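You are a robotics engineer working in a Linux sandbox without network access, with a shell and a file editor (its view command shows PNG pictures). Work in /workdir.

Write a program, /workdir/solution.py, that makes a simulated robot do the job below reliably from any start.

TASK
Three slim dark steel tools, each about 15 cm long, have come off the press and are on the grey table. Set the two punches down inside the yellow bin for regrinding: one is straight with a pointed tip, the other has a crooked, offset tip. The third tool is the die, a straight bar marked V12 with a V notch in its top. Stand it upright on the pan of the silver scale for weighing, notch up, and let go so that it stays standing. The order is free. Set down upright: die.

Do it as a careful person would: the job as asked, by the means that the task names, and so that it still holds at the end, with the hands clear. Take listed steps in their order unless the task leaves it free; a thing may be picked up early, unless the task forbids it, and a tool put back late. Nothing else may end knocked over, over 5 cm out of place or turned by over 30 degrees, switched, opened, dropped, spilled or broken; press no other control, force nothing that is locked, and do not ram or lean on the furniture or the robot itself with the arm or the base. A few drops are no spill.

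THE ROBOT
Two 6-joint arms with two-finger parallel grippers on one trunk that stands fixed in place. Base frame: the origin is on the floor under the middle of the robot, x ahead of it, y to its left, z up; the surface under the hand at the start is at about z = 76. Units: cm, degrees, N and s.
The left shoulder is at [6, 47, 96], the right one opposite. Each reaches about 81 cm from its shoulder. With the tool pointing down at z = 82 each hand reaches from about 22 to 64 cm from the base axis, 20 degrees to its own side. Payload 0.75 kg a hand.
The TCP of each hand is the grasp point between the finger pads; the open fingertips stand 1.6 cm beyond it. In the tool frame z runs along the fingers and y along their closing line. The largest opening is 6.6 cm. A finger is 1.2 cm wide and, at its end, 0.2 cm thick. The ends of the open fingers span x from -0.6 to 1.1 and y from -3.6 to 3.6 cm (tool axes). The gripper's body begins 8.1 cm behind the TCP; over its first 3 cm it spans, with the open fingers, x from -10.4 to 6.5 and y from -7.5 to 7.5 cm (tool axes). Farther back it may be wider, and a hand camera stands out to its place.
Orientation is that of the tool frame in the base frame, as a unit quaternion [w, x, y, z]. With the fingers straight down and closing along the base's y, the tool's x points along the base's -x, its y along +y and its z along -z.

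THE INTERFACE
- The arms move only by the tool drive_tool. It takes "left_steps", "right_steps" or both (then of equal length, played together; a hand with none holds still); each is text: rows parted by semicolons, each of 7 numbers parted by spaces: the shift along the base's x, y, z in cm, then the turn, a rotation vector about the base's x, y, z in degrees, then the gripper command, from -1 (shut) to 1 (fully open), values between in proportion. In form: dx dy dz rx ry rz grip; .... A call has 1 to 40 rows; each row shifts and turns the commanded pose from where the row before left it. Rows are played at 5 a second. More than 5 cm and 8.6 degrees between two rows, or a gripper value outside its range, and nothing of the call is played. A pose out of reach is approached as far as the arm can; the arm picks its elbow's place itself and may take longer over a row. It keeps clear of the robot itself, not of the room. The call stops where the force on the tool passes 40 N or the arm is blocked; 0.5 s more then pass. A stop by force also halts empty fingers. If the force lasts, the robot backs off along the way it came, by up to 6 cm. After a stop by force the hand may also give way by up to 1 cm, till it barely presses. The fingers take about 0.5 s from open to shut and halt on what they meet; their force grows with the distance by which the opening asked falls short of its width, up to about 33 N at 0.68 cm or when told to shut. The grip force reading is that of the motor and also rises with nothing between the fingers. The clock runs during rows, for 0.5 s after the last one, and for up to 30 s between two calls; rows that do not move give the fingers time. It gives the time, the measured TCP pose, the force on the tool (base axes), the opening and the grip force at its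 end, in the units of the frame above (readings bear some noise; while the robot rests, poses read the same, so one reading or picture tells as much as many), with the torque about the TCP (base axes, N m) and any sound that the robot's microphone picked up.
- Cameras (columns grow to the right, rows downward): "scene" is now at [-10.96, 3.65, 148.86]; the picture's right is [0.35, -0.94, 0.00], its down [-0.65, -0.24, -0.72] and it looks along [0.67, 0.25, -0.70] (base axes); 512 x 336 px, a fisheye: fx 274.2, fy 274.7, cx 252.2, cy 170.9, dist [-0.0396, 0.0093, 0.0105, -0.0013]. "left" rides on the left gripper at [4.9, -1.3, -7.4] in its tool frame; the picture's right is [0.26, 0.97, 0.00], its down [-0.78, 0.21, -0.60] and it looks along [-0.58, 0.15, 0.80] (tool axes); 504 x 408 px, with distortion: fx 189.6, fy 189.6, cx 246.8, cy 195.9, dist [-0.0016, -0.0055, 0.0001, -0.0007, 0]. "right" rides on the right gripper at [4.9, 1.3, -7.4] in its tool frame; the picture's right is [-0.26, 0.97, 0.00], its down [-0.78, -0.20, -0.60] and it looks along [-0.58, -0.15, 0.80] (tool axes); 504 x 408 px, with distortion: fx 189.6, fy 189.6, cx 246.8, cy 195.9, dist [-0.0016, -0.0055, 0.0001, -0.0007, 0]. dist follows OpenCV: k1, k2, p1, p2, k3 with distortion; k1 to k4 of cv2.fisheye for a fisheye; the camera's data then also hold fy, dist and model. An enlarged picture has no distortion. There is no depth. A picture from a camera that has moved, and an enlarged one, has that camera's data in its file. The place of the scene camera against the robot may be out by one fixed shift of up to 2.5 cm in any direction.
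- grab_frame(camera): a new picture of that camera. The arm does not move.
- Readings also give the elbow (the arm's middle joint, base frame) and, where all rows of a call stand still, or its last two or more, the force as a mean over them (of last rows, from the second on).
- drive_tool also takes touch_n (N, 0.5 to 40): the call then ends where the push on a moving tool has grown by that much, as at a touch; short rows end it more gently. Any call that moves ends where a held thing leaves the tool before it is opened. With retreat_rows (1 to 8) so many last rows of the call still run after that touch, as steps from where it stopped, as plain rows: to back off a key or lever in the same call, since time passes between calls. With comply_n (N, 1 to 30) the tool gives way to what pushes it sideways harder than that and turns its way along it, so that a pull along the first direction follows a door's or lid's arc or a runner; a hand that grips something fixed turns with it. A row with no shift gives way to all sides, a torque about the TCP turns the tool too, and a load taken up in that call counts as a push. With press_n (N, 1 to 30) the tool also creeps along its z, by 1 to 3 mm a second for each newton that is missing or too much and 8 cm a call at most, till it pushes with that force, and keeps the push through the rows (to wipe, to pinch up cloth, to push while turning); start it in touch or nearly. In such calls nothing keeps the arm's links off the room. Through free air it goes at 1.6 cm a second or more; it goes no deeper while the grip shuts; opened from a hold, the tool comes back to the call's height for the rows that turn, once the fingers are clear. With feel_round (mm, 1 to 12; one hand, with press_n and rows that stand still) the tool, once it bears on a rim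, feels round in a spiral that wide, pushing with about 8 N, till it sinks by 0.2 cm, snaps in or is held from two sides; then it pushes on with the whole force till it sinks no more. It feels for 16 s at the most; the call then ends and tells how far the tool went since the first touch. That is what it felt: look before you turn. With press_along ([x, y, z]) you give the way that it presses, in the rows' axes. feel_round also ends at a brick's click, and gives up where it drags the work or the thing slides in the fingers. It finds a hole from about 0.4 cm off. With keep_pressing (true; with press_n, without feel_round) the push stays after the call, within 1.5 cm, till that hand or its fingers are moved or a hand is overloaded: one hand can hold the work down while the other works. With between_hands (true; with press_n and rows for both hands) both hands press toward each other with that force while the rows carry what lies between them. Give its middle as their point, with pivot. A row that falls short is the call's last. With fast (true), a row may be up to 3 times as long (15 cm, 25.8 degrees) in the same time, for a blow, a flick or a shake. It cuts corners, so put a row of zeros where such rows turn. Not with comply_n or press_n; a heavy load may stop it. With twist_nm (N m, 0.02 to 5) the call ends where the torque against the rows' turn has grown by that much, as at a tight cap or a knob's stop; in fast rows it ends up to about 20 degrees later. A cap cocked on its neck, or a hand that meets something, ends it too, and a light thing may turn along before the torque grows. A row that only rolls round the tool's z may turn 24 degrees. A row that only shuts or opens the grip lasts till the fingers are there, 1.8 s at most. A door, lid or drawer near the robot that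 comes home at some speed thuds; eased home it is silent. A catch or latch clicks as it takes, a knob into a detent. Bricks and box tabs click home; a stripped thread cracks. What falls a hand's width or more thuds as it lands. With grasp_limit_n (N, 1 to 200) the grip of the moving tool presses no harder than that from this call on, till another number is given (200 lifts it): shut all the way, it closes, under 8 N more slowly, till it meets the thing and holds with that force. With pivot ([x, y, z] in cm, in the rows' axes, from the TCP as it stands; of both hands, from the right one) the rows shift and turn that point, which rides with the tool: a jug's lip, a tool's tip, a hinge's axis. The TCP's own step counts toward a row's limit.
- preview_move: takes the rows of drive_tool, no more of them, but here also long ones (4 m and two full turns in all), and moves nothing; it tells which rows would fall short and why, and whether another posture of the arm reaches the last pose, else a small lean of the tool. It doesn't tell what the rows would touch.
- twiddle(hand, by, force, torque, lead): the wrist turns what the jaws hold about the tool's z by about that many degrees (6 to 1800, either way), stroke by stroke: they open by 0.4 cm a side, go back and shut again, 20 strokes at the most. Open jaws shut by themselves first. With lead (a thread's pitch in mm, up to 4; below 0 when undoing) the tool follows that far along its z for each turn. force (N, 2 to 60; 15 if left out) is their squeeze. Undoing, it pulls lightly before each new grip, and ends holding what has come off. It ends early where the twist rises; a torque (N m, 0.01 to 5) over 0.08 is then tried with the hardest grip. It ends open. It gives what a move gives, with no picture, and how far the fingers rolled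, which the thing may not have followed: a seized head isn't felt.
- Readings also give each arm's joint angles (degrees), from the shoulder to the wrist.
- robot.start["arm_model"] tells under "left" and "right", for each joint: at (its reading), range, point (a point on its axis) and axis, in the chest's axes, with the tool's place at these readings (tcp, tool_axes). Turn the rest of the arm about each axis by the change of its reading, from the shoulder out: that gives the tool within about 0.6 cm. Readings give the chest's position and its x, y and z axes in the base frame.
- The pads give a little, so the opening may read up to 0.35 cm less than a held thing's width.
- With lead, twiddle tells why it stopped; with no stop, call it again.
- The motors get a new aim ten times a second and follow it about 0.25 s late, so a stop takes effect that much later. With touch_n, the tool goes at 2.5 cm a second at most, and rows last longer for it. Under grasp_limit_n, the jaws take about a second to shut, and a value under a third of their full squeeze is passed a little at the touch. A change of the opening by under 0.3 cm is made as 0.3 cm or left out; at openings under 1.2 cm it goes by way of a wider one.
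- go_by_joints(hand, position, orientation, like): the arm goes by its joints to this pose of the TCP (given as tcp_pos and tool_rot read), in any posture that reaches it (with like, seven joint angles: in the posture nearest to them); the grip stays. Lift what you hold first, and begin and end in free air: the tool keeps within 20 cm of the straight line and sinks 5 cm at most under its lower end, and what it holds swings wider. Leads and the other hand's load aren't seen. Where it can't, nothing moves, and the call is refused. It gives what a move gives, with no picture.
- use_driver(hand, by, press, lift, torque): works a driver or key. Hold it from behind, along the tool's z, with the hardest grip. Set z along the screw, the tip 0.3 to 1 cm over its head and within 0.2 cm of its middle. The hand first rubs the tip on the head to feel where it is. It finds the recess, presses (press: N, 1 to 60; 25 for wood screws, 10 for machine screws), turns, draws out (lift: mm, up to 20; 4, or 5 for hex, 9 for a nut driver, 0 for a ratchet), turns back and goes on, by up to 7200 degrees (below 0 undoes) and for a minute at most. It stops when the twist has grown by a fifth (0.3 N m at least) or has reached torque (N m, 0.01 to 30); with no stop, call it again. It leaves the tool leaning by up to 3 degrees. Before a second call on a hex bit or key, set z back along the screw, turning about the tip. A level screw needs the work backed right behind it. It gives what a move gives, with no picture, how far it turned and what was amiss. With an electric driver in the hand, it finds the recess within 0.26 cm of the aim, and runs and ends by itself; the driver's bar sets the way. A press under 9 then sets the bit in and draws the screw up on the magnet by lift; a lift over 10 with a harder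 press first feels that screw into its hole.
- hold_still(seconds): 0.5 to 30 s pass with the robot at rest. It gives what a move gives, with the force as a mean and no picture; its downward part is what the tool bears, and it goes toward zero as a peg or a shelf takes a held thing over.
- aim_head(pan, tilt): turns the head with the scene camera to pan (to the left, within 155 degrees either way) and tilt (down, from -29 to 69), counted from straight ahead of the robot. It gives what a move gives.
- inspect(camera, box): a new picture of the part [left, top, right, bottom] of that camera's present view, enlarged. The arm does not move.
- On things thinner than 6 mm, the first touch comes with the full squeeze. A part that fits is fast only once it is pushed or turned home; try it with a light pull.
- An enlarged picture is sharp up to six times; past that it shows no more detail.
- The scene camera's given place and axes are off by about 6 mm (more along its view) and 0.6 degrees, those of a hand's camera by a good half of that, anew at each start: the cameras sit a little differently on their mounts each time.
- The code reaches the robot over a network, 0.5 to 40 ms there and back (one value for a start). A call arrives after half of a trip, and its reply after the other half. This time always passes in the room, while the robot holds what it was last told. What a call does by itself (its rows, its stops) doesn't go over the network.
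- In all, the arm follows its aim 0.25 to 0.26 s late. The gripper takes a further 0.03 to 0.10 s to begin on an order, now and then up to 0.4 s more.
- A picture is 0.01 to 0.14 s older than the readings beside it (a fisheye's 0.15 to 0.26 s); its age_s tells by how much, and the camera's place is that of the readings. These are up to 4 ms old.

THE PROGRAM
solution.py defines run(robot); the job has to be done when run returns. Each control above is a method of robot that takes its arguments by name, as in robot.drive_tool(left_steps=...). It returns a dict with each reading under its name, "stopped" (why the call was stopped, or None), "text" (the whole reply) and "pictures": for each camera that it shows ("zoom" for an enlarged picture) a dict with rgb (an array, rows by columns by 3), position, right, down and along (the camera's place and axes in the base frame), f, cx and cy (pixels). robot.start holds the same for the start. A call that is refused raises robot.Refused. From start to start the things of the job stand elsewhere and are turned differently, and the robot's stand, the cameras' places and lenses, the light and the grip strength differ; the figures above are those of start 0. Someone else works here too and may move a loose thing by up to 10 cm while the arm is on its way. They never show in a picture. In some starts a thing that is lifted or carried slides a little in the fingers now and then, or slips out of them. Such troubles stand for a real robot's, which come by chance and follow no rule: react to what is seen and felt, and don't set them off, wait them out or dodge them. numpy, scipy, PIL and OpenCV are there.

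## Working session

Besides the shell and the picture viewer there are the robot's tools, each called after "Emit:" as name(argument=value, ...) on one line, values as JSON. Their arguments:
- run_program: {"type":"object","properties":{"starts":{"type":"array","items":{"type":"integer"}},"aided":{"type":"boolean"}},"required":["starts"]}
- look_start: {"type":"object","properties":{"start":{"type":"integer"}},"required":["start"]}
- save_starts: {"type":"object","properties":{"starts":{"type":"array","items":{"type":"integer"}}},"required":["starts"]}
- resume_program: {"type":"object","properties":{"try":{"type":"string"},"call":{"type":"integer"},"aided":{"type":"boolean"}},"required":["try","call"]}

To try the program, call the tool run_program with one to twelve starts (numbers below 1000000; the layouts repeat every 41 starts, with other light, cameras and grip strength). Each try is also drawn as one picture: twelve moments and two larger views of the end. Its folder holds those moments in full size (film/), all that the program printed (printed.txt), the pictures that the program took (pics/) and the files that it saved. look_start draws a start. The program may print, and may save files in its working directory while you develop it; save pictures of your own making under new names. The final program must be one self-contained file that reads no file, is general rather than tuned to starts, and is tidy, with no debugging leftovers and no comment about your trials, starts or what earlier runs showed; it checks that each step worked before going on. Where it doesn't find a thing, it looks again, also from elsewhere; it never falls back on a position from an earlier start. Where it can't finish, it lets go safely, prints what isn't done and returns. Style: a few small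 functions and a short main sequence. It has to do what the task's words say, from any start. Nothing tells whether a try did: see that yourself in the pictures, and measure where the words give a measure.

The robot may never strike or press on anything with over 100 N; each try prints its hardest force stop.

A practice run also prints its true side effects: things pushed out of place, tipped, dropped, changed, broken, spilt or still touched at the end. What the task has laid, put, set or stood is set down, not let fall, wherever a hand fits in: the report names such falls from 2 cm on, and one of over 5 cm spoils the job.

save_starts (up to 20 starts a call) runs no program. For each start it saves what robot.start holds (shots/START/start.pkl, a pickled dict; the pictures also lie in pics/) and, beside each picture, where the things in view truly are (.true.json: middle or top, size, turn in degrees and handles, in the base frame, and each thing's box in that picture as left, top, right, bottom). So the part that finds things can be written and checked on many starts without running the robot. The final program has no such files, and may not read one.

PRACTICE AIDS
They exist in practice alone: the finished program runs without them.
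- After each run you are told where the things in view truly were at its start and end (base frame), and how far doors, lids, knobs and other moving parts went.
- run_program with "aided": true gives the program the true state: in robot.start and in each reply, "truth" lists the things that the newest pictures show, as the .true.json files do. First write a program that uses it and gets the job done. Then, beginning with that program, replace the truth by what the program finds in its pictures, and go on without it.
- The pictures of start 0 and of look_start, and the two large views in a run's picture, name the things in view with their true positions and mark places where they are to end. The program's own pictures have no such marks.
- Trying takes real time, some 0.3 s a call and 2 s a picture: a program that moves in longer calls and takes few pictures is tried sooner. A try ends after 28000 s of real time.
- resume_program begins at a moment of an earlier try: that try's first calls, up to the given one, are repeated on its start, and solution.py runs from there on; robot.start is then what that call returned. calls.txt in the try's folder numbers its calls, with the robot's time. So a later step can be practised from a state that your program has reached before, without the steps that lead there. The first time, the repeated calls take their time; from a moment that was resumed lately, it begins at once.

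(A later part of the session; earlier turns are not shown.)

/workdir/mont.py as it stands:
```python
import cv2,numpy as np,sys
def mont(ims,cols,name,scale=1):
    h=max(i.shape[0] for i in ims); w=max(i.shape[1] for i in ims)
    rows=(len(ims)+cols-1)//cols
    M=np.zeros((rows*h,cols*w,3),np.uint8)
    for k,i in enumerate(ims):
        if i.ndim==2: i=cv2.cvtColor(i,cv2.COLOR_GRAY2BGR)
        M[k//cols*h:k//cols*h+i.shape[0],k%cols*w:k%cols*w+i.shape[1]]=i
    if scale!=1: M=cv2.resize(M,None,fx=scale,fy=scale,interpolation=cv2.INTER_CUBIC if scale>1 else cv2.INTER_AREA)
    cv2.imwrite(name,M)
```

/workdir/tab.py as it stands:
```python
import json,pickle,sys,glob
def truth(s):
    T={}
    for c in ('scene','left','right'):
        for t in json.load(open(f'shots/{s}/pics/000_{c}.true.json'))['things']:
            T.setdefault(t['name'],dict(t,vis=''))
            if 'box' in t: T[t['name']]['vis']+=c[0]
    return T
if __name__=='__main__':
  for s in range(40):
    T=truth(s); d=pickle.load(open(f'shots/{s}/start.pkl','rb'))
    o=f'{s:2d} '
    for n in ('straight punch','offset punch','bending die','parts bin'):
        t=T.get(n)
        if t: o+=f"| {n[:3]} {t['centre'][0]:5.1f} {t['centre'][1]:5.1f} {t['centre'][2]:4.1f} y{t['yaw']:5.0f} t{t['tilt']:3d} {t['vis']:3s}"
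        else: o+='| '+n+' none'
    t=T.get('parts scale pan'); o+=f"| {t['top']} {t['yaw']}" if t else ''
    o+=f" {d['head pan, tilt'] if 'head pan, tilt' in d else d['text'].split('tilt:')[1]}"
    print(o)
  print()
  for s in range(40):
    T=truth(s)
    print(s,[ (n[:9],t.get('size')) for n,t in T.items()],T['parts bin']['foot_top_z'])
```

View /workdir/v/a.png

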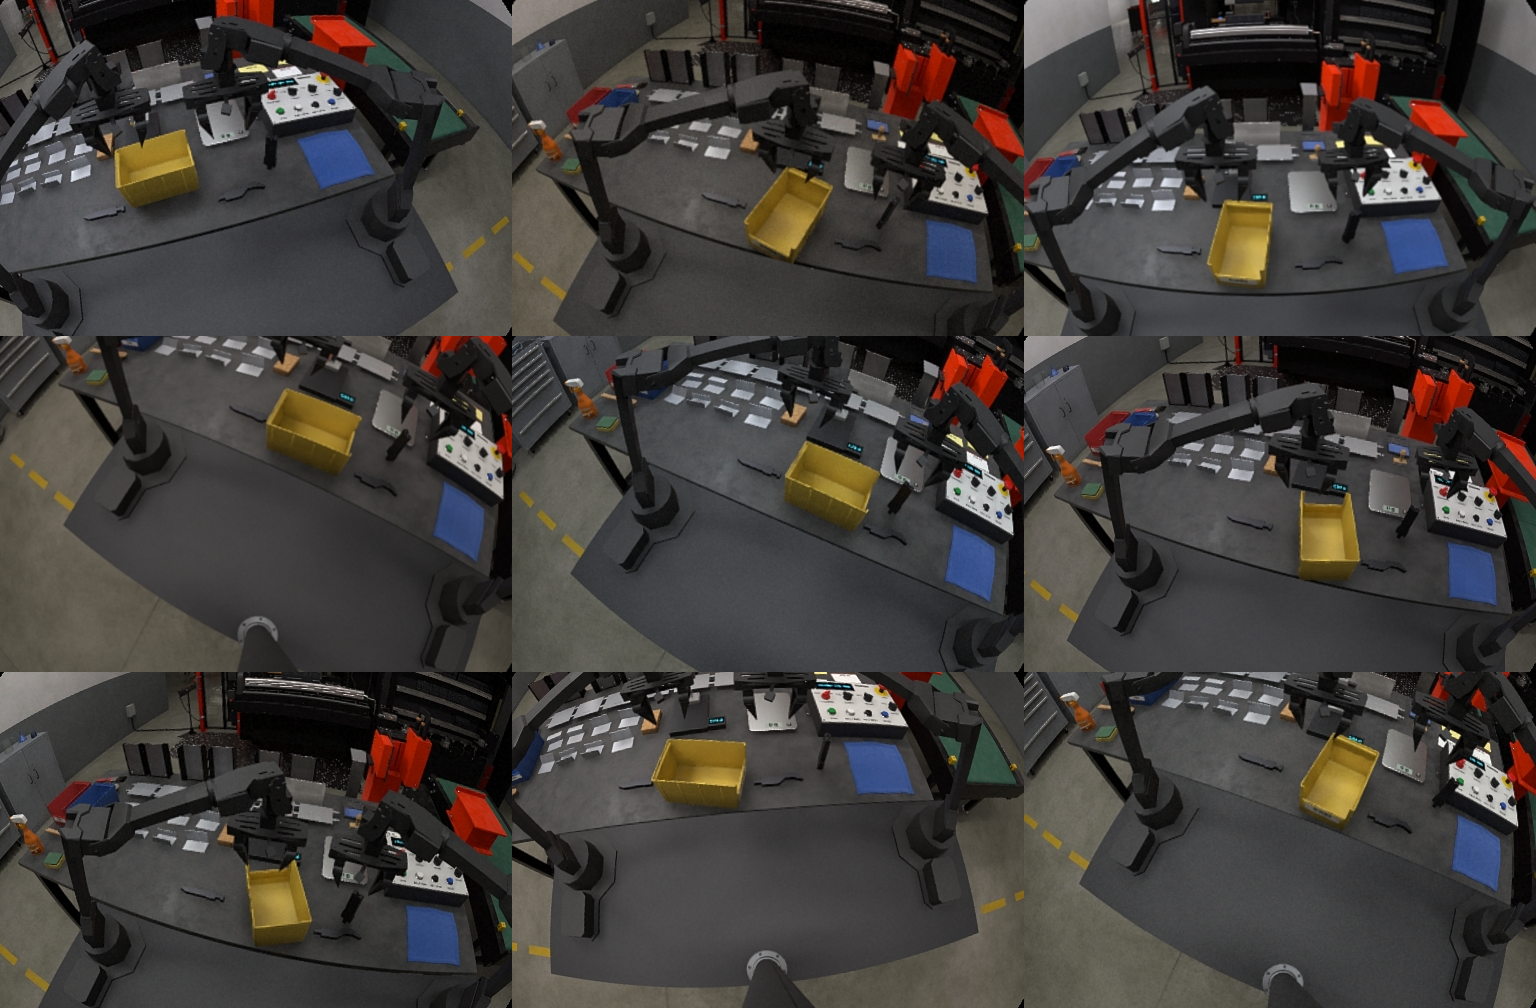

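View /workdir/v/b.png

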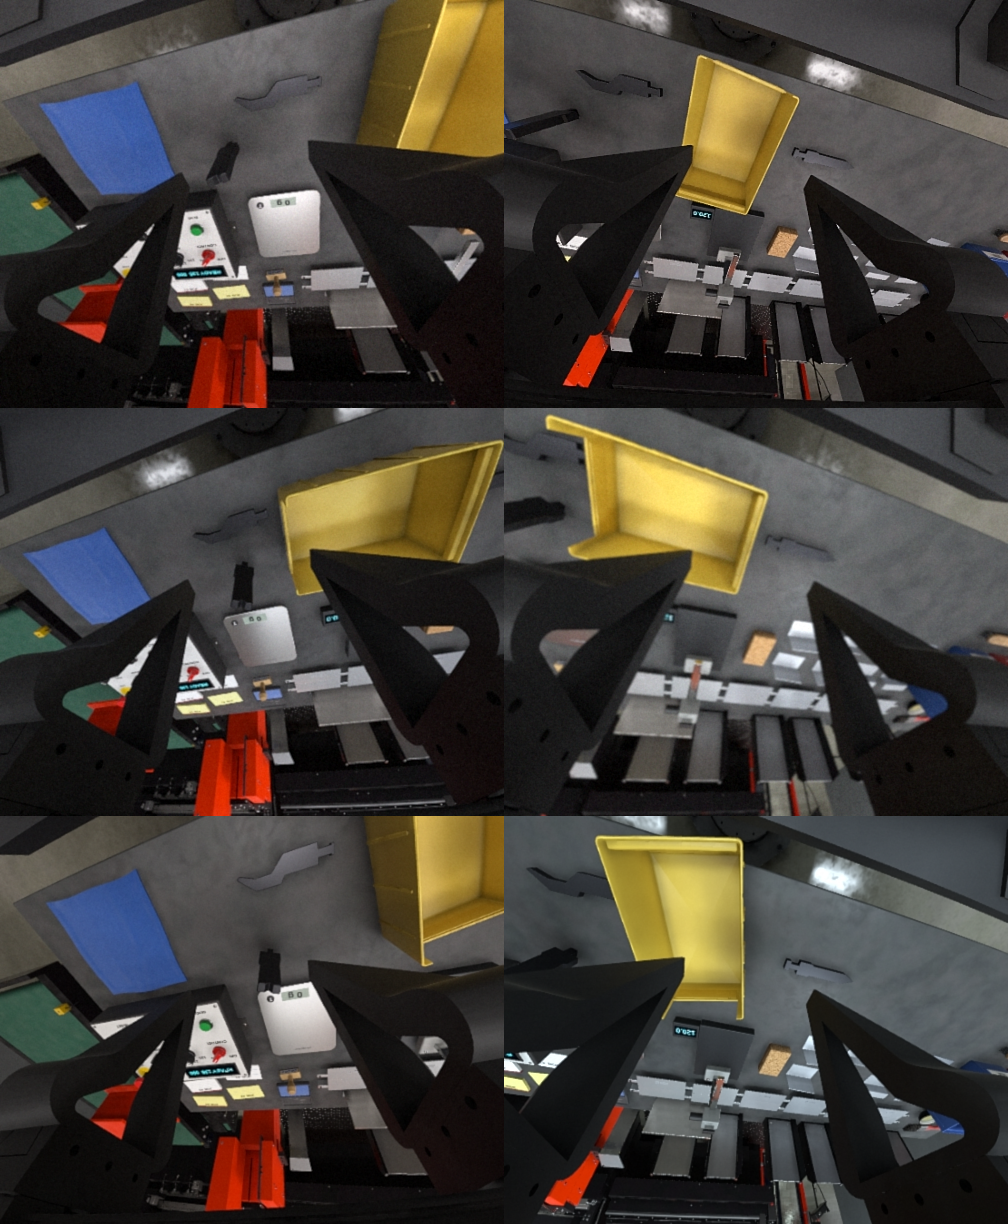

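```bash
cd /workdir; cat > lib0.py <<'E'
import numpy as np, cv2, pickle, time
from scipy.spatial.transform import Rotation as Rot

def quat(q): return Rot.from_quat([q[1],q[2],q[3],q[0]]).as_matrix()
def rz(a): return Rot.from_euler('z',a,degrees=True).as_matrix()
def rv(v): return Rot.from_rotvec(v,degrees=True).as_matrix()
DOWN=np.diag([-1.,1,-1])
def project(pic,P):
    P=np.atleast_2d(np.asarray(P,float))-pic['position']
    X=P@np.array([pic['right'],pic['down'],pic['along']]).T
    d=pic.get('dist'); fy=pic.get('fy',pic['f'])
    if pic.get('model')=='fisheye':
        r=np.hypot(X[:,0],X[:,1]); t=np.arctan2(r,X[:,2])
        s=t*(1+d[0]*t**2+d[1]*t**4+d[2]*t**6+d[3]*t**8)/np.maximum(r,1e-9)
        x,y=X[:,0]*s,X[:,1]*s
    else:
        x,y=X[:,0]/X[:,2],X[:,1]/X[:,2]
        if d is not None:
            r2=x*x+y*y; k=1+d[0]*r2+d[1]*r2*r2
            x,y=x*k+2*d[2]*x*y+d[3]*(r2+2*x*x),y*k+d[2]*(r2+2*y*y)+2*d[3]*x*y
    return np.c_[pic['f']*x+pic['cx'],fy*y+pic['cy']]
class Log:
    def __init__(s,robot): s.r=robot; s.L=[('start',{},robot.start)]; s.last=robot.start
    def __call__(s,name,**k):
        out=getattr(s.r,name)(**k); s.L.append((name,k,out))
        if 'left_tcp_pos' in out: s.last=out
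        return out
    def save(s): pickle.dump(s.L,open('log.pkl','wb'))
    def pose(s,h): return np.array(s.last[h+'_tcp_pos']),quat(s.last[h+'_tool_rot'])
    def move(s,h,p,R,g=1,step=3,still=1,**k):
        p0,R0=s.pose(h); d=np.array(p)-p0; w=Rot.from_matrix(R@R0.T).as_rotvec(degrees=True)
        n=int(max(1,np.ceil(np.linalg.norm(d)/step),np.ceil(np.linalg.norm(w)/8)))
        row=' '.join(f'{v:.4f}' for v in [*d/n,*w/n,g])
        rows=[row]*n+[f'0 0 0 0 0 0 {g}']*still
        o=s('drive_tool',**{h+'_steps':';'.join(rows)},**k)
        p1,R1=s.pose(h)
        print(h,'aim',np.round(p,2),'err',np.round(p1-p,2),np.round(Rot.from_matrix(R1@R.T).as_rotvec(degrees=True),1),o['stopped'],o[h+'_ft_force'],o[h+'_grip_width'],list(o.get('pictures',{})))
        return o
    def zoom(s,cam,pic,P,half):
        u,v=project(pic,P)[0]; H,W=pic['rgb'].shape[:2]
        u=np.clip(u,half,W-half); v=np.clip(v,half,H-half)
        return s('inspect',camera=cam,box=[int(u-half),int(v-half),int(u+half),int(v+half)])
E
cat lib0.py > solution.py; cat >> solution.py <<'E'
def run(robot):
    L=Log(robot)
    print(robot.start['truth'])
    o=L('aim_head',pan=0,tilt=45); print(o['text']); print(o.keys())
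    sc=o['pictures']['scene'] if 'scene' in o.get('pictures',{}) else L('grab_frame',camera='scene')['pictures']['scene']
    o=L.zoom('scene',sc,[26,-12,113],70); print(o['text'],{k:(v if k!='rgb' else v.shape) for k,v in o['pictures']['zoom'].items()})
    L.move('right',[30,-12,112],rz(90)@DOWN)
    L.zoom('scene',sc,[30,-12,118],70)
    L.move('right',[30,-12,112],rz(90)@DOWN,g=-1,still=4)
    L.zoom('scene',sc,[30,-12,118],70)
    L.move('right',[30,-12,112],rz(0)@DOWN,g=-1,still=4)
    L.zoom('scene',sc,[30,-12,118],70)
    L.move('right',[30,-40,112],rz(0)@DOWN)
    L.move('left',[30,40,112],rz(0)@DOWN)
    o=L('grab_frame',camera='scene'); print(o['text'])
    for P,h in (([41,31,76.7],40),([36.5,-14,76.7],40),([46.1,-24.6,83.5],40),([37.7,6.4,82],60),([69,-15,77.8],40)):
        L.zoom('scene',sc,P,h)
    L.save()
E
```

```text
(no output)
```

Emit:
run_program(starts=[0], aided=true)

```text
start 0: the program ran to its end; ended at 16 s after 17 calls; force stops 0; side effects: none; picture: runs/004_start0/film.png
truly, at the start (base frame, cm): straight punch middle [41.0, 31.0, 76.7], turned -90.0 degrees; parts bin middle [37.7, 6.4, 82.2], turned -114.0 degrees; offset punch middle [36.5, -14.0, 76.7], turned -171.0 degrees; bending die middle [46.1, -24.6, 83.5], turned 140.0 degrees; parts scale pan top [69.8, -15.0, 77.8], turned -90.0 degrees; parts scale tare button middle [59.4, -20.5, 77.9], slid to -0.0 (shut 0.0, open 0.2)
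truly, at the end (base frame, cm): straight punch middle [41.0, 31.0, 76.7], turned -90.0 degrees; parts bin middle [37.7, 6.4, 82.2], turned -114.0 degrees; offset punch middle [36.5, -14.0, 76.7], turned -171.0 degrees; bending die middle [46.1, -24.6, 83.5], turned 140.0 degrees; parts scale pan top [69.8, -15.0, 77.8], turned -90.0 degrees; microfibre cloth middle [40.7, -49.2, 76.3], its own corners [[29.8, -37.9, 76.3], [29.3, -59.4, 76.4], [50.9, -60.0, 76.3], [51.4, -38.6, 76.4]], 100% lying open; belt run key middle [59.5, -42.0, 84.3], slid to -0.0 (shut 0.0, open 0.5); bend key middle [59.5, -35.0, 84.3], slid to -0.0 (shut 0.0, open 0.5); belt stop key middle [59.5, -49.0, 84.3], slid to -0.0 (shut 0.0, open 0.5); counter reset key middle [59.5, -56.0, 84.3], slid to -0.0 (shut 0.0, open 0.5)
truly, parts that move: parts scale tare button slides from 0 (shut) to 2 (open) mm: -0 at the start, -0 to -0 on the way, -0 at the end; belt run key slides from 0 (shut) to 5 (open) mm: -0 at the start, -0 to -0 on the way, -0 at the end; bend key slides from 0 (shut) to 5 (open) mm: -0 at the start, -0 to -0 on the way, -0 at the end; belt stop key slides from 0 (shut) to 5 (open) mm: -0 at the start, -0 to -0 on the way, -0 at the end; counter reset key slides from 0 (shut) to 5 (open) mm: -0 at the start, -0 to -0 on the way, -0 at the end
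andles': [[27.2, 11.0, 82.5]]}, {'name': 'offset punch', 'centre': [36.5, -14.0, 76.7], 'size': [1.5, 3.8, 15.0], 'yaw': -171.0, 'tilt': 90, 'foot_top_z': [76.0, 77.5]}, {'name': 'bending die', 'centre': [46.1, -24.6, 83.5], 'size': [1.5, 4.0, 15.0], 'yaw': 140.0, 'tilt': 0, 'foot_top_z': [76.0, 91.0]}, {'name': 'parts scale pan', 'top': [69.8, -15.0, 77.8], 'size': [14.6, 14.0], 'yaw': -90.0}, {'name': 'parts scale tare button', 'centre': [59.4, -20.5, 77.9], 'handles': [[59.4, -20.5, 78.1]], 'moves': 'slides', 'axis': [0.0, 0.0, -1.0], 'now': -0.0, 'shut_open': [0.0, 0.2]}]
time_s: 1.3
left_tcp_pos: [27.36, 9.5, 107.14]
left_tool_rot: [-0.004, 0.001, 1.0, 0.004]
left_ft_force: [-4.8, 8.2, -6.4]
left_torque: [-0.32, -0.27, 0.02]
left_grip_width: 6.61
left_grip_force: 0.0
left_joint angles: [60.2, 15.3, 0.0, 67.6, 0.2, 97.9, 60.1]
left_elbow: [12.81, 35.09, 123.4]
right_tcp_pos: [26.35, -12.13, 107.15]
right_tool_rot: [-0.003, -0.001, 1.0, -0.005]
right_ft_force: [0.5, 0.6, 1.3]
right_torque: [-0.16, -0.03, -0.03]
right_grip_width: 6.61
right_grip_force: 0.0
right_joint angles: [59.8, 9.2, 0.0, 76.1, 0.0, 95.4, 59.7]
right_elbow: [11.39, -37.79, 124.7]
chest position: [0.01, 0.02, 96.0]
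chest axes: [[1.0, 0.0, 0.0], [0.0, 1.0, 0.0], [0.0, 0.0, 1.0]]
head pan, tilt: [0.0, 45.0]
dict_keys(['stopped', 'text', 'time_s', 'left_tcp_pos', 'left_tool_rot', 'left_ft_force', 'left_torque', 'left_grip_width', 'left_grip_force', 'left_joint angles', 'left_elbow', 'right_tcp_pos', 'right_tool_rot', 'right_ft_force', 'right_torque', 'right_grip_width', 'right_grip_force', 'right_joint angles', 'right_elbow', 'chest position', 'chest axes', 'head pan, tilt', 'truth', 'pictures'])
3.25 times; it has an f, cx and cy of its own {'position': array([-10.39,   0.  , 148.72]), 'right': array([ 3.e-04, -1.e+00,  0.e+00]), 'down': array([-7.072e-01, -2.000e-04, -7.070e-01]), 'along': array([ 7.070e-01,  2.000e-04, -7.072e-01]), 'f': 890.1, 'cx': 24.1, 'cy': 267.2, 'age_s': 0.203, 'rgb': (512, 512, 3)}
right aim [ 30 -12 112] err [-0.21 -0.13  0.18] [ 0.1  1.1 -0.4] None [-12.3, -17.4, -14.4] 6.61 []
right aim [ 30 -12 112] err [ 0.07 -0.08  0.04] [-0.3  0.6  0.2] None [-11.0, -15.3, -12.1] 0.0 []
right aim [ 30 -12 112] err [0.04 0.15 0.01] [-1.4 -0.2  0.2] None [-9.8, -15.7, -12.0] 0.0 []
right aim [ 30 -40 112] err [ 0.43  0.12 -0.04] [ 0.3  0.5 -0.1] None [11.6, 5.4, 7.1] 6.61 []
left aim [ 30  40 112] err [0.33 0.01 0.12] [-0.5  0.6  0.1] None [10.8, -4.7, 4.6] 6.61 []
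taken
```

```bash
cd /workdir; ls -R runs/004_start0; cat runs/004_start0/calls.txt; python3 -c "
from mont import *
import glob
f=sorted(glob.glob('runs/004_start0/pics/*zoom*.png')); print(f)
mont([cv2.imread(x) for x in f[:4]],2,'v/a.png')
mont([cv2.imread(x) for x in f[4:]],3,'v/b.png')
"
```

```text
runs/004_start0:
calls.txt
film
film.png
log.pkl
pics
printed.txt
solution.py

runs/004_start0/film:
00_0s.png
01_0s.png
02_1s.png
03_1s.png
04_10s.png
05_10s.png
06_16s.png
07_16s.png
08_16s.png
09_16s.png
10_16s.png
11_16s.png

runs/004_start0/pics:
000_left.json
000_left.png
000_right.json
000_right.png
000_scene.json
000_scene.png
002_scene.json
002_scene.png
003_zoom.json
003_zoom.png
005_zoom.json
005_zoom.png
007_zoom.json
007_zoom.png
010_zoom.json
010_zoom.png
014_scene.json
014_scene.png
015_zoom.json
015_zoom.png
016_zoom.json
016_zoom.png
017_zoom.json
017_zoom.png
018_zoom.json
018_zoom.png
019_zoom.json
019_zoom.png
1 1.3 s aim_head
2 1.3 s grab_frame
3 1.4 s inspect
4 4.5 s drive_tool
5 4.6 s inspect
6 6.1 s drive_tool
7 6.2 s inspect
8 9.9 s drive_tool
9 9.9 s inspect
10 12.7 s drive_tool
11 15.7 s drive_tool
12 15.7 s grab_frame
13 15.7 s inspect
14 15.8 s inspect
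15 15.8 s inspect
16 15.9 s inspect
17 15.9 s inspect
['runs/004_start0/pics/003_zoom.png', 'runs/004_start0/pics/005_zoom.png', 'runs/004_start0/pics/007_zoom.png', 'runs/004_start0/pics/010_zoom.png', 'runs/004_start0/pics/015_zoom.png', 'runs/004_start0/pics/016_zoom.png', 'runs/004_start0/pics/017_zoom.png', 'runs/004_start0/pics/018_zoom.png', 'runs/004_start0/pics/019_zoom.png']
```

View /workdir/v/a.png

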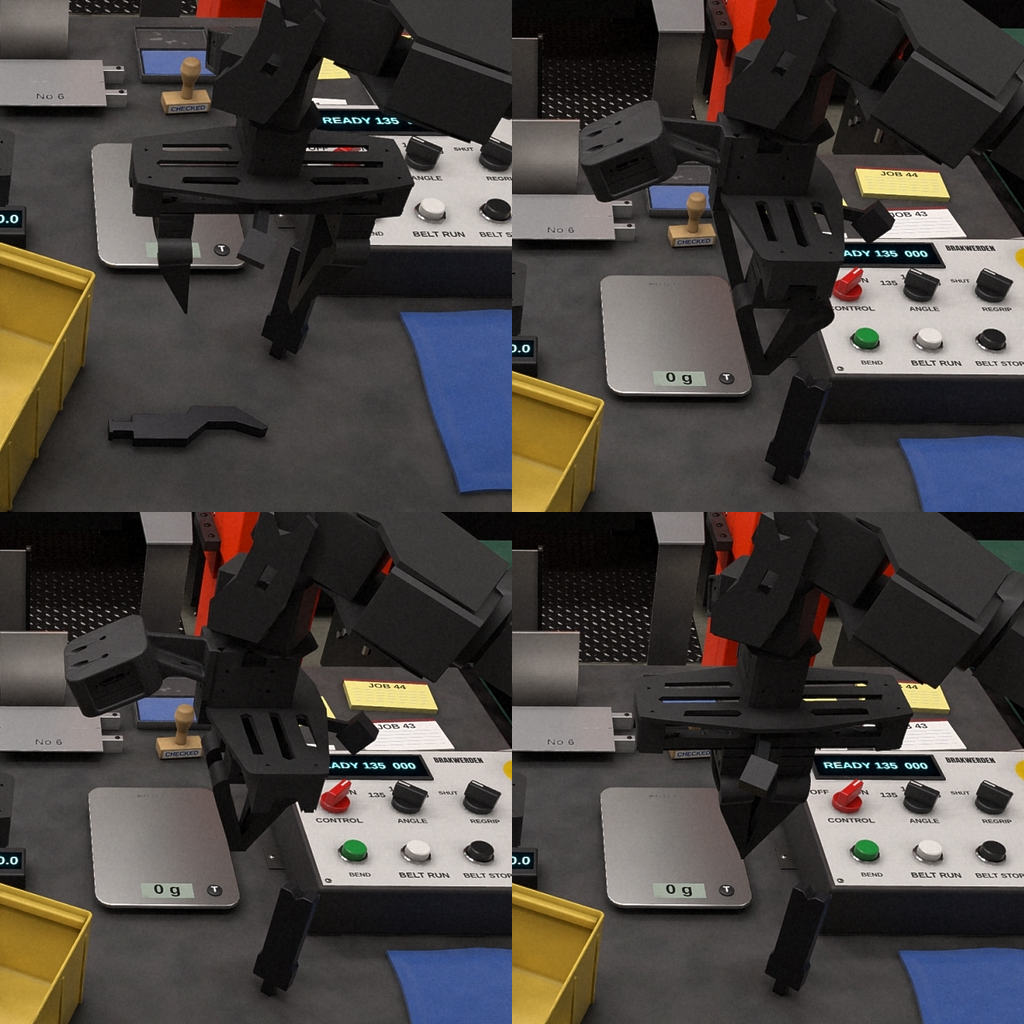

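View /workdir/v/b.png

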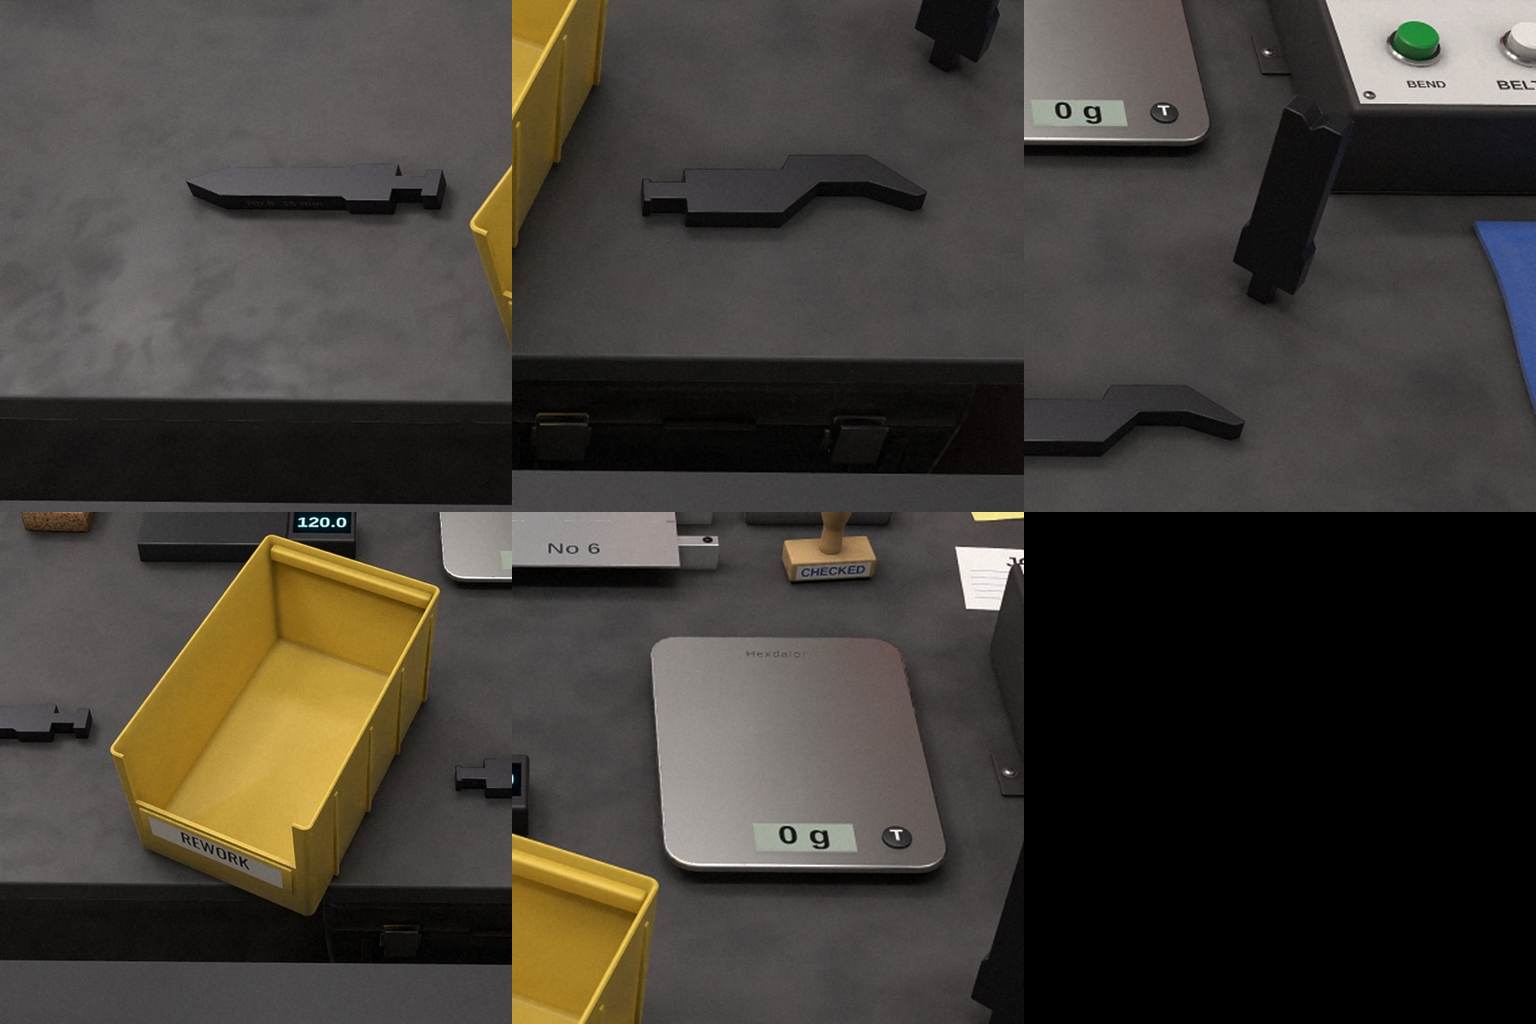

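```bash
cd /workdir
python3 -c "
import pickle,json
L=pickle.load(open('runs/004_start0/log.pkl','rb'))
print(L[0][2]['pictures']['scene'].keys())
print(L[2][2]['truth']); print(L[-1][2]['truth']); print(L[4][2]['truth'])
from tab import truth
for s in (3,6):
  for k,v in truth(s).items(): print(v)
"
cat lib0.py > solution.py; cat >> solution.py <<'E'
def run(robot):
    L=Log(robot)
    L('aim_head',pan=0,tilt=45)
    def shot(h,P=None,half=60):
        p=L('grab_frame',camera=h)['pictures'][h]
        if P is not None: L.zoom(h,p,P,half)
    L.move('left',[41,31,100],rz(0)@DOWN); shot('left',[41,31,77],90)
    L.move('left',[41,31,86],rz(90)@DOWN); shot('left',[41,31,77],140)
    L.move('left',[41,31,86],rz(0)@DOWN); shot('left',[41,31,77],140)
    L.move('left',[41,31,105],rz(0)@DOWN)
    L.move('left',[37,10,105],rz(0)@DOWN); shot('left',[37.7,6.4,82],140)
    L.move('left',[30,40,110],rz(0)@DOWN)
    L.move('right',[34,-12,96],rz(0)@DOWN); shot('right',[36.5,-14,77],100)
    L.move('right',[32,-24,100],rz(0)@DOWN); shot('right',[46.1,-24.6,83.5],90)
    L.move('right',[46.1,-24.6,100],rz(-40)@DOWN); shot('right',[46.1,-24.6,83.5],90)
    L.move('right',[46.1,-24.6,100],rz(50)@DOWN); shot('right',[46.1,-24.6,83.5],90)
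    for a in (0,45,90,135,-45,-90):
        L.move('right',[67,-15,100],rz(a)@DOWN); shot('right')
    L.move('right',[67,-15,92],rz(0)@DOWN); shot('right')
    L.move('right',[62,-15,100],rz(0)@DOWN); shot('right',[67,-15,77.8],110)
    L.move('right',[30,-40,112],rz(0)@DOWN)
    sc=L('grab_frame',camera='scene')['pictures']['scene']
    L.zoom('scene',sc,[50,-10,78],100)
    L.save()
E
```

```text
dict_keys(['position', 'right', 'down', 'along', 'f', 'cx', 'cy', 'fy', 'dist', 'model', 'age_s', 'rgb'])
[{'name': 'straight punch', 'centre': [41.0, 31.0, 76.7], 'size': [1.5, 2.8, 15.6], 'yaw': -90.0, 'tilt': 90, 'foot_top_z': [76.0, 77.5]}, {'name': 'parts bin', 'centre': [37.7, 6.4, 82.2], 'size': [15.0, 23.5, 12.5], 'yaw': -114.0, 'tilt': 0, 'foot_top_z': [76.0, 88.5], 'handles': [[27.2, 11.0, 82.5]]}, {'name': 'offset punch', 'centre': [36.5, -14.0, 76.7], 'size': [1.5, 3.8, 15.0], 'yaw': -171.0, 'tilt': 90, 'foot_top_z': [76.0, 77.5]}, {'name': 'bending die', 'centre': [46.1, -24.6, 83.5], 'size': [1.5, 4.0, 15.0], 'yaw': 140.0, 'tilt': 0, 'foot_top_z': [76.0, 91.0]}, {'name': 'parts scale pan', 'top': [69.8, -15.0, 77.8], 'size': [14.6, 14.0], 'yaw': -90.0}, {'name': 'parts scale tare button', 'centre': [59.4, -20.5, 77.9], 'handles': [[59.4, -20.5, 78.1]], 'moves': 'slides', 'axis': [0.0, 0.0, -1.0], 'now': -0.0, 'shut_open': [0.0, 0.2]}]
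[{'name': 'straight punch', 'centre': [41.0, 31.0, 76.7], 'size': [1.5, 2.8, 15.6], 'yaw': -90.0, 'tilt': 90, 'foot_top_z': [76.0, 77.5]}, {'name': 'parts bin', 'centre': [37.7, 6.4, 82.2], 'size': [15.0, 23.5, 12.5], 'yaw': -114.0, 'tilt': 0, 'foot_top_z': [76.0, 88.5], 'handles': [[27.2, 11.0, 82.5]]}, {'name': 'offset punch', 'centre': [36.5, -14.0, 76.7], 'size': [1.5, 3.8, 15.0], 'yaw': -171.0, 'tilt': 90, 'foot_top_z': [76.0, 77.5]}, {'name': 'bending die', 'centre': [46.1, -24.6, 83.5], 'size': [1.5, 4.0, 15.0], 'yaw': 140.0, 'tilt': 0, 'foot_top_z': [76.0, 91.0]}, {'name': 'parts scale pan', 'top': [69.8, -15.0, 77.8], 'size': [14.6, 14.0], 'yaw': -90.0}, {'name': 'microfibre cloth', 'centre': [40.7, -49.2, 76.3], 'corners': [[51.4, -38.6, 76.4], [29.8, -37.9, 76.3], [29.3, -59.4, 76.4], [50.9, -60.0, 76.3]], 'top_z': 76.4, 'own_corners': [[29.8, -37.9, 76.3], [29.3, -59.4, 76.4], [50.9, -60.0, 76.3], [51.4, -38.6, 76.4]], 'lies_open': 1.0}, {'name': 'bend key', 'centre': [59.5, -35.0, 84.3], 'handles': [[59.5, -35.0, 84.8]], 'moves': 'slides', 'axis': [0.0, 0.0, -1.0], 'now': -0.0, 'shut_open': [0.0, 0.5]}, {'name': 'counter reset key', 'centre': [59.5, -56.0, 84.3], 'handles': [[59.5, -56.0, 84.8]], 'moves': 'slides', 'axis': [0.0, 0.0, -1.0], 'now': -0.0, 'shut_open': [0.0, 0.5]}]
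[{'name': 'straight punch', 'centre': [41.0, 31.0, 76.7], 'size': [1.5, 2.8, 15.6], 'yaw': -90.0, 'tilt': 90, 'foot_top_z': [76.0, 77.5]}, {'name': 'parts bin', 'centre': [37.7, 6.4, 82.2], 'size': [15.0, 23.5, 12.5], 'yaw': -114.0, 'tilt': 0, 'foot_top_z': [76.0, 88.5], 'handles': [[27.2, 11.0, 82.5]]}, {'name': 'offset punch', 'centre': [36.5, -14.0, 76.7], 'size': [1.5, 3.8, 15.0], 'yaw': -171.0, 'tilt': 90, 'foot_top_z': [76.0, 77.5]}, {'name': 'bending die', 'centre': [46.1, -24.6, 83.5], 'size': [1.5, 4.0, 15.0], 'yaw': 140.0, 'tilt': 0, 'foot_top_z': [76.0, 91.0]}, {'name': 'parts scale pan', 'top': [69.8, -15.0, 77.8], 'size': [14.6, 14.0], 'yaw': -90.0}]
{'name': 'straight punch', 'centre': [36.0, 31.0, 76.7], 'size': [1.5, 2.8, 15.6], 'yaw': -90.0, 'tilt': 90, 'foot_top_z': [76.0, 77.5], 'box': [132, 244, 178, 257], 'vis': 'sl'}
{'name': 'parts bin', 'centre': [35.3, 8.6, 82.2], 'size': [15.0, 23.5, 12.5], 'yaw': -96.0, 'tilt': 0, 'foot_top_z': [76.0, 88.5], 'handles': [[23.9, 9.8, 82.5]], 'box': [180, 201, 249, 289], 'vis': 'slr'}
{'name': 'offset punch', 'centre': [31.5, -14.0, 76.7], 'size': [1.5, 3.8, 15.0], 'yaw': -171.0, 'tilt': 90, 'foot_top_z': [76.0, 77.5], 'box': [271, 256, 320, 270], 'vis': 'slr'}
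{'name': 'bending die', 'centre': [39.3, -24.3, 83.5], 'size': [1.5, 4.0, 15.0], 'yaw': 11.0, 'tilt': 0, 'foot_top_z': [76.0, 91.0], 'box': [318, 210, 338, 244], 'vis': 'slr'}
{'name': 'parts scale pan', 'top': [64.8, -15.0, 77.8], 'size': [14.6, 14.0], 'yaw': -90.0, 'vis': ''}
{'name': 'bend key', 'centre': [54.5, -35.0, 84.3], 'handles': [[54.5, -35.0, 84.8]], 'moves': 'slides', 'axis': [0.0, 0.0, -1.0], 'now': -0.0, 'shut_open': [0.0, 0.5], 'vis': 'r'}
{'name': 'parts scale tare button', 'centre': [54.4, -20.5, 77.9], 'handles': [[54.4, -20.5, 78.1]], 'moves': 'slides', 'axis': [0.0, 0.0, -1.0], 'now': -0.0, 'shut_open': [0.0, 0.2], 'vis': 'r'}
{'name': 'control switch', 'centre': [63.2, -35.0, 84.7], 'handles': [[63.2, -35.0, 85.5]], 'moves': 'turns', 'axis': [0.0, 0.0, -1.0], 'pivot': [63.2, -35.0, 83.5], 'now': 45.0, 'shut_open': [-45.0, 45.0], 'vis': 'r'}
{'name': 'parts scale', 'centre': [63.0, -15.0, 76.9], 'size': [17.0, 22.0, 1.8], 'yaw': -90.0, 'tilt': 0, 'foot_top_z': [76.0, 77.8], 'box': [264, 171, 315, 213], 'vis': 'slr'}
{'name': 'microfibre cloth', 'centre': [35.7, -49.2, 76.3], 'corners': [[46.5, -38.6, 76.4], [24.8, -37.9, 76.3], [24.3, -59.4, 76.4], [45.9, -60.0, 76.3]], 'top_z': 76.4, 'own_corners': [[24.8, -37.9, 76.3], [24.3, -59.4, 76.4], [45.9, -60.0, 76.3], [46.5, -38.6, 76.4]], 'lies_open': 1.0, 'box': [353, 215, 430, 277], 'vis': 'slr'}
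{'name': 'straight punch', 'centre': [36.0, 26.0, 76.7], 'size': [1.5, 2.8, 15.6], 'yaw': -90.0, 'tilt': 90, 'foot_top_z': [76.0, 77.5], 'box': [202, 179, 250, 196], 'vis': 'sl'}
{'name': 'parts bin', 'centre': [33.7, 1.3, 82.2], 'size': [15.0, 23.5, 12.5], 'yaw': 104.0, 'tilt': 0, 'foot_top_z': [76.0, 88.5], 'handles': [[44.8, 4.0, 82.5]], 'box': [274, 155, 336, 247], 'vis': 'slr'}
{'name': 'offset punch', 'centre': [31.5, -19.0, 76.7], 'size': [1.5, 3.8, 15.0], 'yaw': -171.0, 'tilt': 90, 'foot_top_z': [76.0, 77.5], 'box': [336, 221, 383, 241], 'vis': 'slr'}
{'name': 'bending die', 'centre': [44.4, -23.7, 83.5], 'size': [1.5, 4.0, 15.0], 'yaw': -20.0, 'tilt': 0, 'foot_top_z': [76.0, 91.0], 'box': [371, 168, 396, 203], 'vis': 'slr'}
{'name': 'parts scale pan', 'top': [64.8, -20.0, 77.8], 'size': [14.6, 14.0], 'yaw': -90.0, 'vis': ''}
{'name': 'bend key', 'centre': [54.5, -40.0, 84.3], 'handles': [[54.5, -40.0, 84.8]], 'moves': 'slides', 'axis': [0.0, 0.0, -1.0], 'now': -0.0, 'shut_open': [0.0, 0.5], 'box': [419, 170, 426, 177], 'vis': 'sr'}
{'name': 'parts scale tare button', 'centre': [54.4, -25.5, 77.9], 'handles': [[54.4, -25.5, 78.1]], 'moves': 'slides', 'axis': [0.0, 0.0, -1.0], 'now': -0.0, 'shut_open': [0.0, 0.2], 'vis': 'r'}
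{'name': 'belt run key', 'centre': [54.5, -47.0, 84.3], 'handles': [[54.5, -47.0, 84.8]], 'moves': 'slides', 'axis': [0.0, 0.0, -1.0], 'now': -0.0, 'shut_open': [0.0, 0.5], 'box': [435, 174, 441, 181], 'vis': 's'}
{'name': 'control switch', 'centre': [63.2, -40.0, 84.7], 'handles': [[63.2, -40.0, 85.5]], 'moves': 'turns', 'axis': [0.0, 0.0, -1.0], 'pivot': [63.2, -40.0, 83.5], 'now': 45.0, 'shut_open': [-45.0, 45.0], 'box': [415, 150, 424, 161], 'vis': 'sr'}
{'name': 'parts scale', 'centre': [63.0, -20.0, 76.9], 'size': [17.0, 22.0, 1.8], 'yaw': -90.0, 'tilt': 0, 'foot_top_z': [76.0, 77.8], 'box': [344, 133, 387, 182], 'vis': 'sr'}
{'name': 'belt stop key', 'centre': [54.5, -54.0, 84.3], 'handles': [[54.5, -54.0, 84.8]], 'moves': 'slides', 'axis': [0.0, 0.0, -1.0], 'now': -0.0, 'shut_open': [0.0, 0.5], 'box': [449, 178, 456, 186], 'vis': 's'}
{'name': 'angle dial', 'centre': [63.2, -48.5, 84.7], 'handles': [[63.2, -48.5, 85.5]], 'moves': 'turns', 'axis': [0.0, 0.0, -1.0], 'pivot': [63.2, -48.5, 83.5], 'now': -50.0, 'shut_open': [-50.0, 50.0], 'box': [433, 154, 443, 166], 'vis': 'sr'}
{'name': 'microfibre cloth', 'centre': [35.7, -54.2, 76.3], 'corners': [[46.5, -43.6, 76.4], [24.8, -42.9, 76.3], [24.3, -64.4, 76.4], [45.9, -65.0, 76.3]], 'top_z': 76.4, 'own_corners': [[24.8, -42.9, 76.3], [24.3, -64.4, 76.4], [45.9, -65.0, 76.3], [46.5, -43.6, 76.4]], 'lies_open': 1.0, 'box': [414, 202, 480, 284], 'vis': 'sr'}
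```

Emit:
run_program(starts=[0], aided=true)

```text
start 0: the program ran to its end; ended at 38 s after 47 calls; force stops 0; side effects: none; picture: runs/005_start0/film.png
truly, at the start (base frame, cm): straight punch middle [41.0, 31.0, 76.7], turned -90.0 degrees; parts bin middle [37.7, 6.4, 82.2], turned -114.0 degrees; offset punch middle [36.5, -14.0, 76.7], turned -171.0 degrees; bending die middle [46.1, -24.6, 83.5], turned 140.0 degrees; parts scale pan top [69.8, -15.0, 77.8], turned -90.0 degrees; parts scale tare button middle [59.4, -20.5, 77.9], slid to -0.0 (shut 0.0, open 0.2)
truly, at the end (base frame, cm): straight punch middle [41.0, 31.0, 76.7], turned -90.0 degrees; parts bin middle [37.7, 6.4, 82.2], turned -114.0 degrees; offset punch middle [36.5, -14.0, 76.7], turned -171.0 degrees; bending die middle [46.1, -24.6, 83.5], turned 140.0 degrees; parts scale pan top [69.8, -15.0, 77.8], turned -90.0 degrees; microfibre cloth middle [40.7, -49.2, 76.3], its own corners [[29.8, -37.9, 76.3], [29.3, -59.4, 76.4], [50.9, -60.0, 76.3], [51.4, -38.6, 76.4]], 100% lying open; belt run key middle [59.5, -42.0, 84.3], slid to -0.0 (shut 0.0, open 0.5); bend key middle [59.5, -35.0, 84.3], slid to -0.0 (shut 0.0, open 0.5); belt stop key middle [59.5, -49.0, 84.3], slid to -0.0 (shut 0.0, open 0.5); counter reset key middle [59.5, -56.0, 84.3], slid to -0.0 (shut 0.0, open 0.5)
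truly, parts that move: parts scale tare button slides from 0 (shut) to 2 (open) mm: -0 at the start, -0 to -0 on the way, -0 at the end; gauge slider slides from 0 (shut) to 98 (open) mm: 0 at the start, 0 to 0 on the way, 0 at the end; bend key slides from 0 (shut) to 5 (open) mm: -0 at the start, -0 to -0 on the way, -0 at the end; control switch turns from -45 (shut) to 45 (open) degrees: 45 at the start, 45 to 45 on the way, 45 at the end; belt stop key slides from 0 (shut) to 5 (open) mm: -0 at the start, -0 to -0 on the way, -0 at the end; counter reset key slides from 0 (shut) to 5 (open) mm: -0 at the start, -0 to -0 on the way, -0 at the end; belt run key slides from 0 (shut) to 5 (open) mm: -0 at the start, -0 to -0 on the way, -0 at the end; angle dial turns from -50 (shut) to 50 (open) degrees: -50 at the start, -50 to -50 on the way, -50 at the end
left aim [ 41  31 100] err [-0.04 -0.01  0.32] [-0.5  0.3  0. ] None [7.7, -4.2, 5.2] 6.61 []
left aim [41 31 86] err [-0.06  0.13  0.58] [ 0.9 -0.2 -0.1] None [3.2, -0.5, 6.0] 6.61 []
left aim [41 31 86] err [ 0.01  0.03 -0.17] [-0.2  0.1  0.3] None [-7.2, 2.9, 1.2] 6.61 []
left aim [ 41  31 105] err [ 0.37 -0.07 -1.59] [0.8 2.3 0. ] None [-0.6, -0.2, -7.8] 6.61 []
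left aim [ 37  10 105] err [-0.15  0.21  0.97] [-0.2 -1.9 -0.3] None [-13.3, 18.2, -10.4] 6.61 []
left aim [ 30  40 110] err [ 0.19 -0.39  0.22] [-0.3  0.5  0. ] None [11.9, -5.3, 5.8] 6.61 []
right aim [ 34 -12  96] err [-0.33 -0.11  0.58] [ 0.7 -0.5 -0.3] None [1.7, 3.7, 6.6] 6.61 []
right aim [ 32 -24 100] err [ 0.39  0.2  -0.94] [-0.8  1.   0.1] None [12.4, 11.4, 1.8] 6.61 []
right aim [ 46.1 -24.6 100. ] err [-0.28 -0.24  0.63] [-0.4 -1.1  0.5] None [-17.0, -9.4, -6.7] 6.61 []
right aim [ 46.1 -24.6 100. ] err [-0.02 -0.02 -0.09] [ 0.2  1.1 -0.4] None [-17.5, -9.1, -6.8] 6.61 []
right aim [ 67 -15 100] err [-12.15  -5.59  -0.38] [-0.1  0.8 29.3] None [-6.6, -3.2, 0.5] 6.61 []
right aim [ 67 -15 100] err [-12.13  -5.62  -0.46] [ -0.4   0.7 -15.7] None [-5.1, -2.7, 0.7] 6.61 []
right aim [ 67 -15 100] err [-12.12  -5.62  -0.46] [ -0.7   0.5 -60.5] None [-2.6, -2.0, 2.6] 6.61 []
right aim [ 67 -15 100] err [-12.08  -5.61  -0.51] [  -0.9    0.4 -104.1] None [-5.2, -2.0, 0.8] 6.61 []
right aim [ 67 -15 100] err [-12.08  -5.61  -0.62] [ 0.3  0.8 75.3] None [-4.1, -1.6, 2.3] 6.61 []
right aim [ 67 -15 100] err [-12.06  -5.61  -0.61] [  0.6   0.8 119.5] None [-3.6, -2.4, 2.6] 6.61 []
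right aim [ 67 -15  92] err [-12.03  -5.58   7.24] [-0.1  0.9 29.2] None [-4.0, -2.2, 2.7] 6.61 []
right aim [ 62 -15 100] err [-7.02 -5.58 -0.76] [-0.1  0.9 29.2] None [-3.5, -2.5, 3.2] 6.61 []
right aim [ 30 -40 112] err [ 0.56  0.08 -0.01] [-0.2 -0.3 -0.2] None [11.8, 2.5, 5.2] 6.61 []
```

```bash
cd /workdir; ls runs/005_start0/pics | grep png | tr '\n' ' '; python3 -c "
from mont import *
import glob
f=sorted(glob.glob('runs/005_start0/pics/*.png'))[3:]
mont([cv2.imread(x) for x in f[:8]],4,'v/a.png')
mont([cv2.imread(x) for x in f[8:16]],4,'v/b.png')
"
```

```text
000_left.png 000_right.png 000_scene.png 003_left.png 004_zoom.png 007_left.png 008_zoom.png 010_left.png 011_zoom.png 015_left.png 016_zoom.png 020_right.png 021_zoom.png 023_right.png 024_zoom.png 027_right.png 028_zoom.png 030_right.png 031_zoom.png 033_right.png 036_right.png 038_right.png 040_right.png 042_right.png 044_right.png 046_right.png 048_right.png 049_zoom.png 052_scene.png 053_zoom.png 
```

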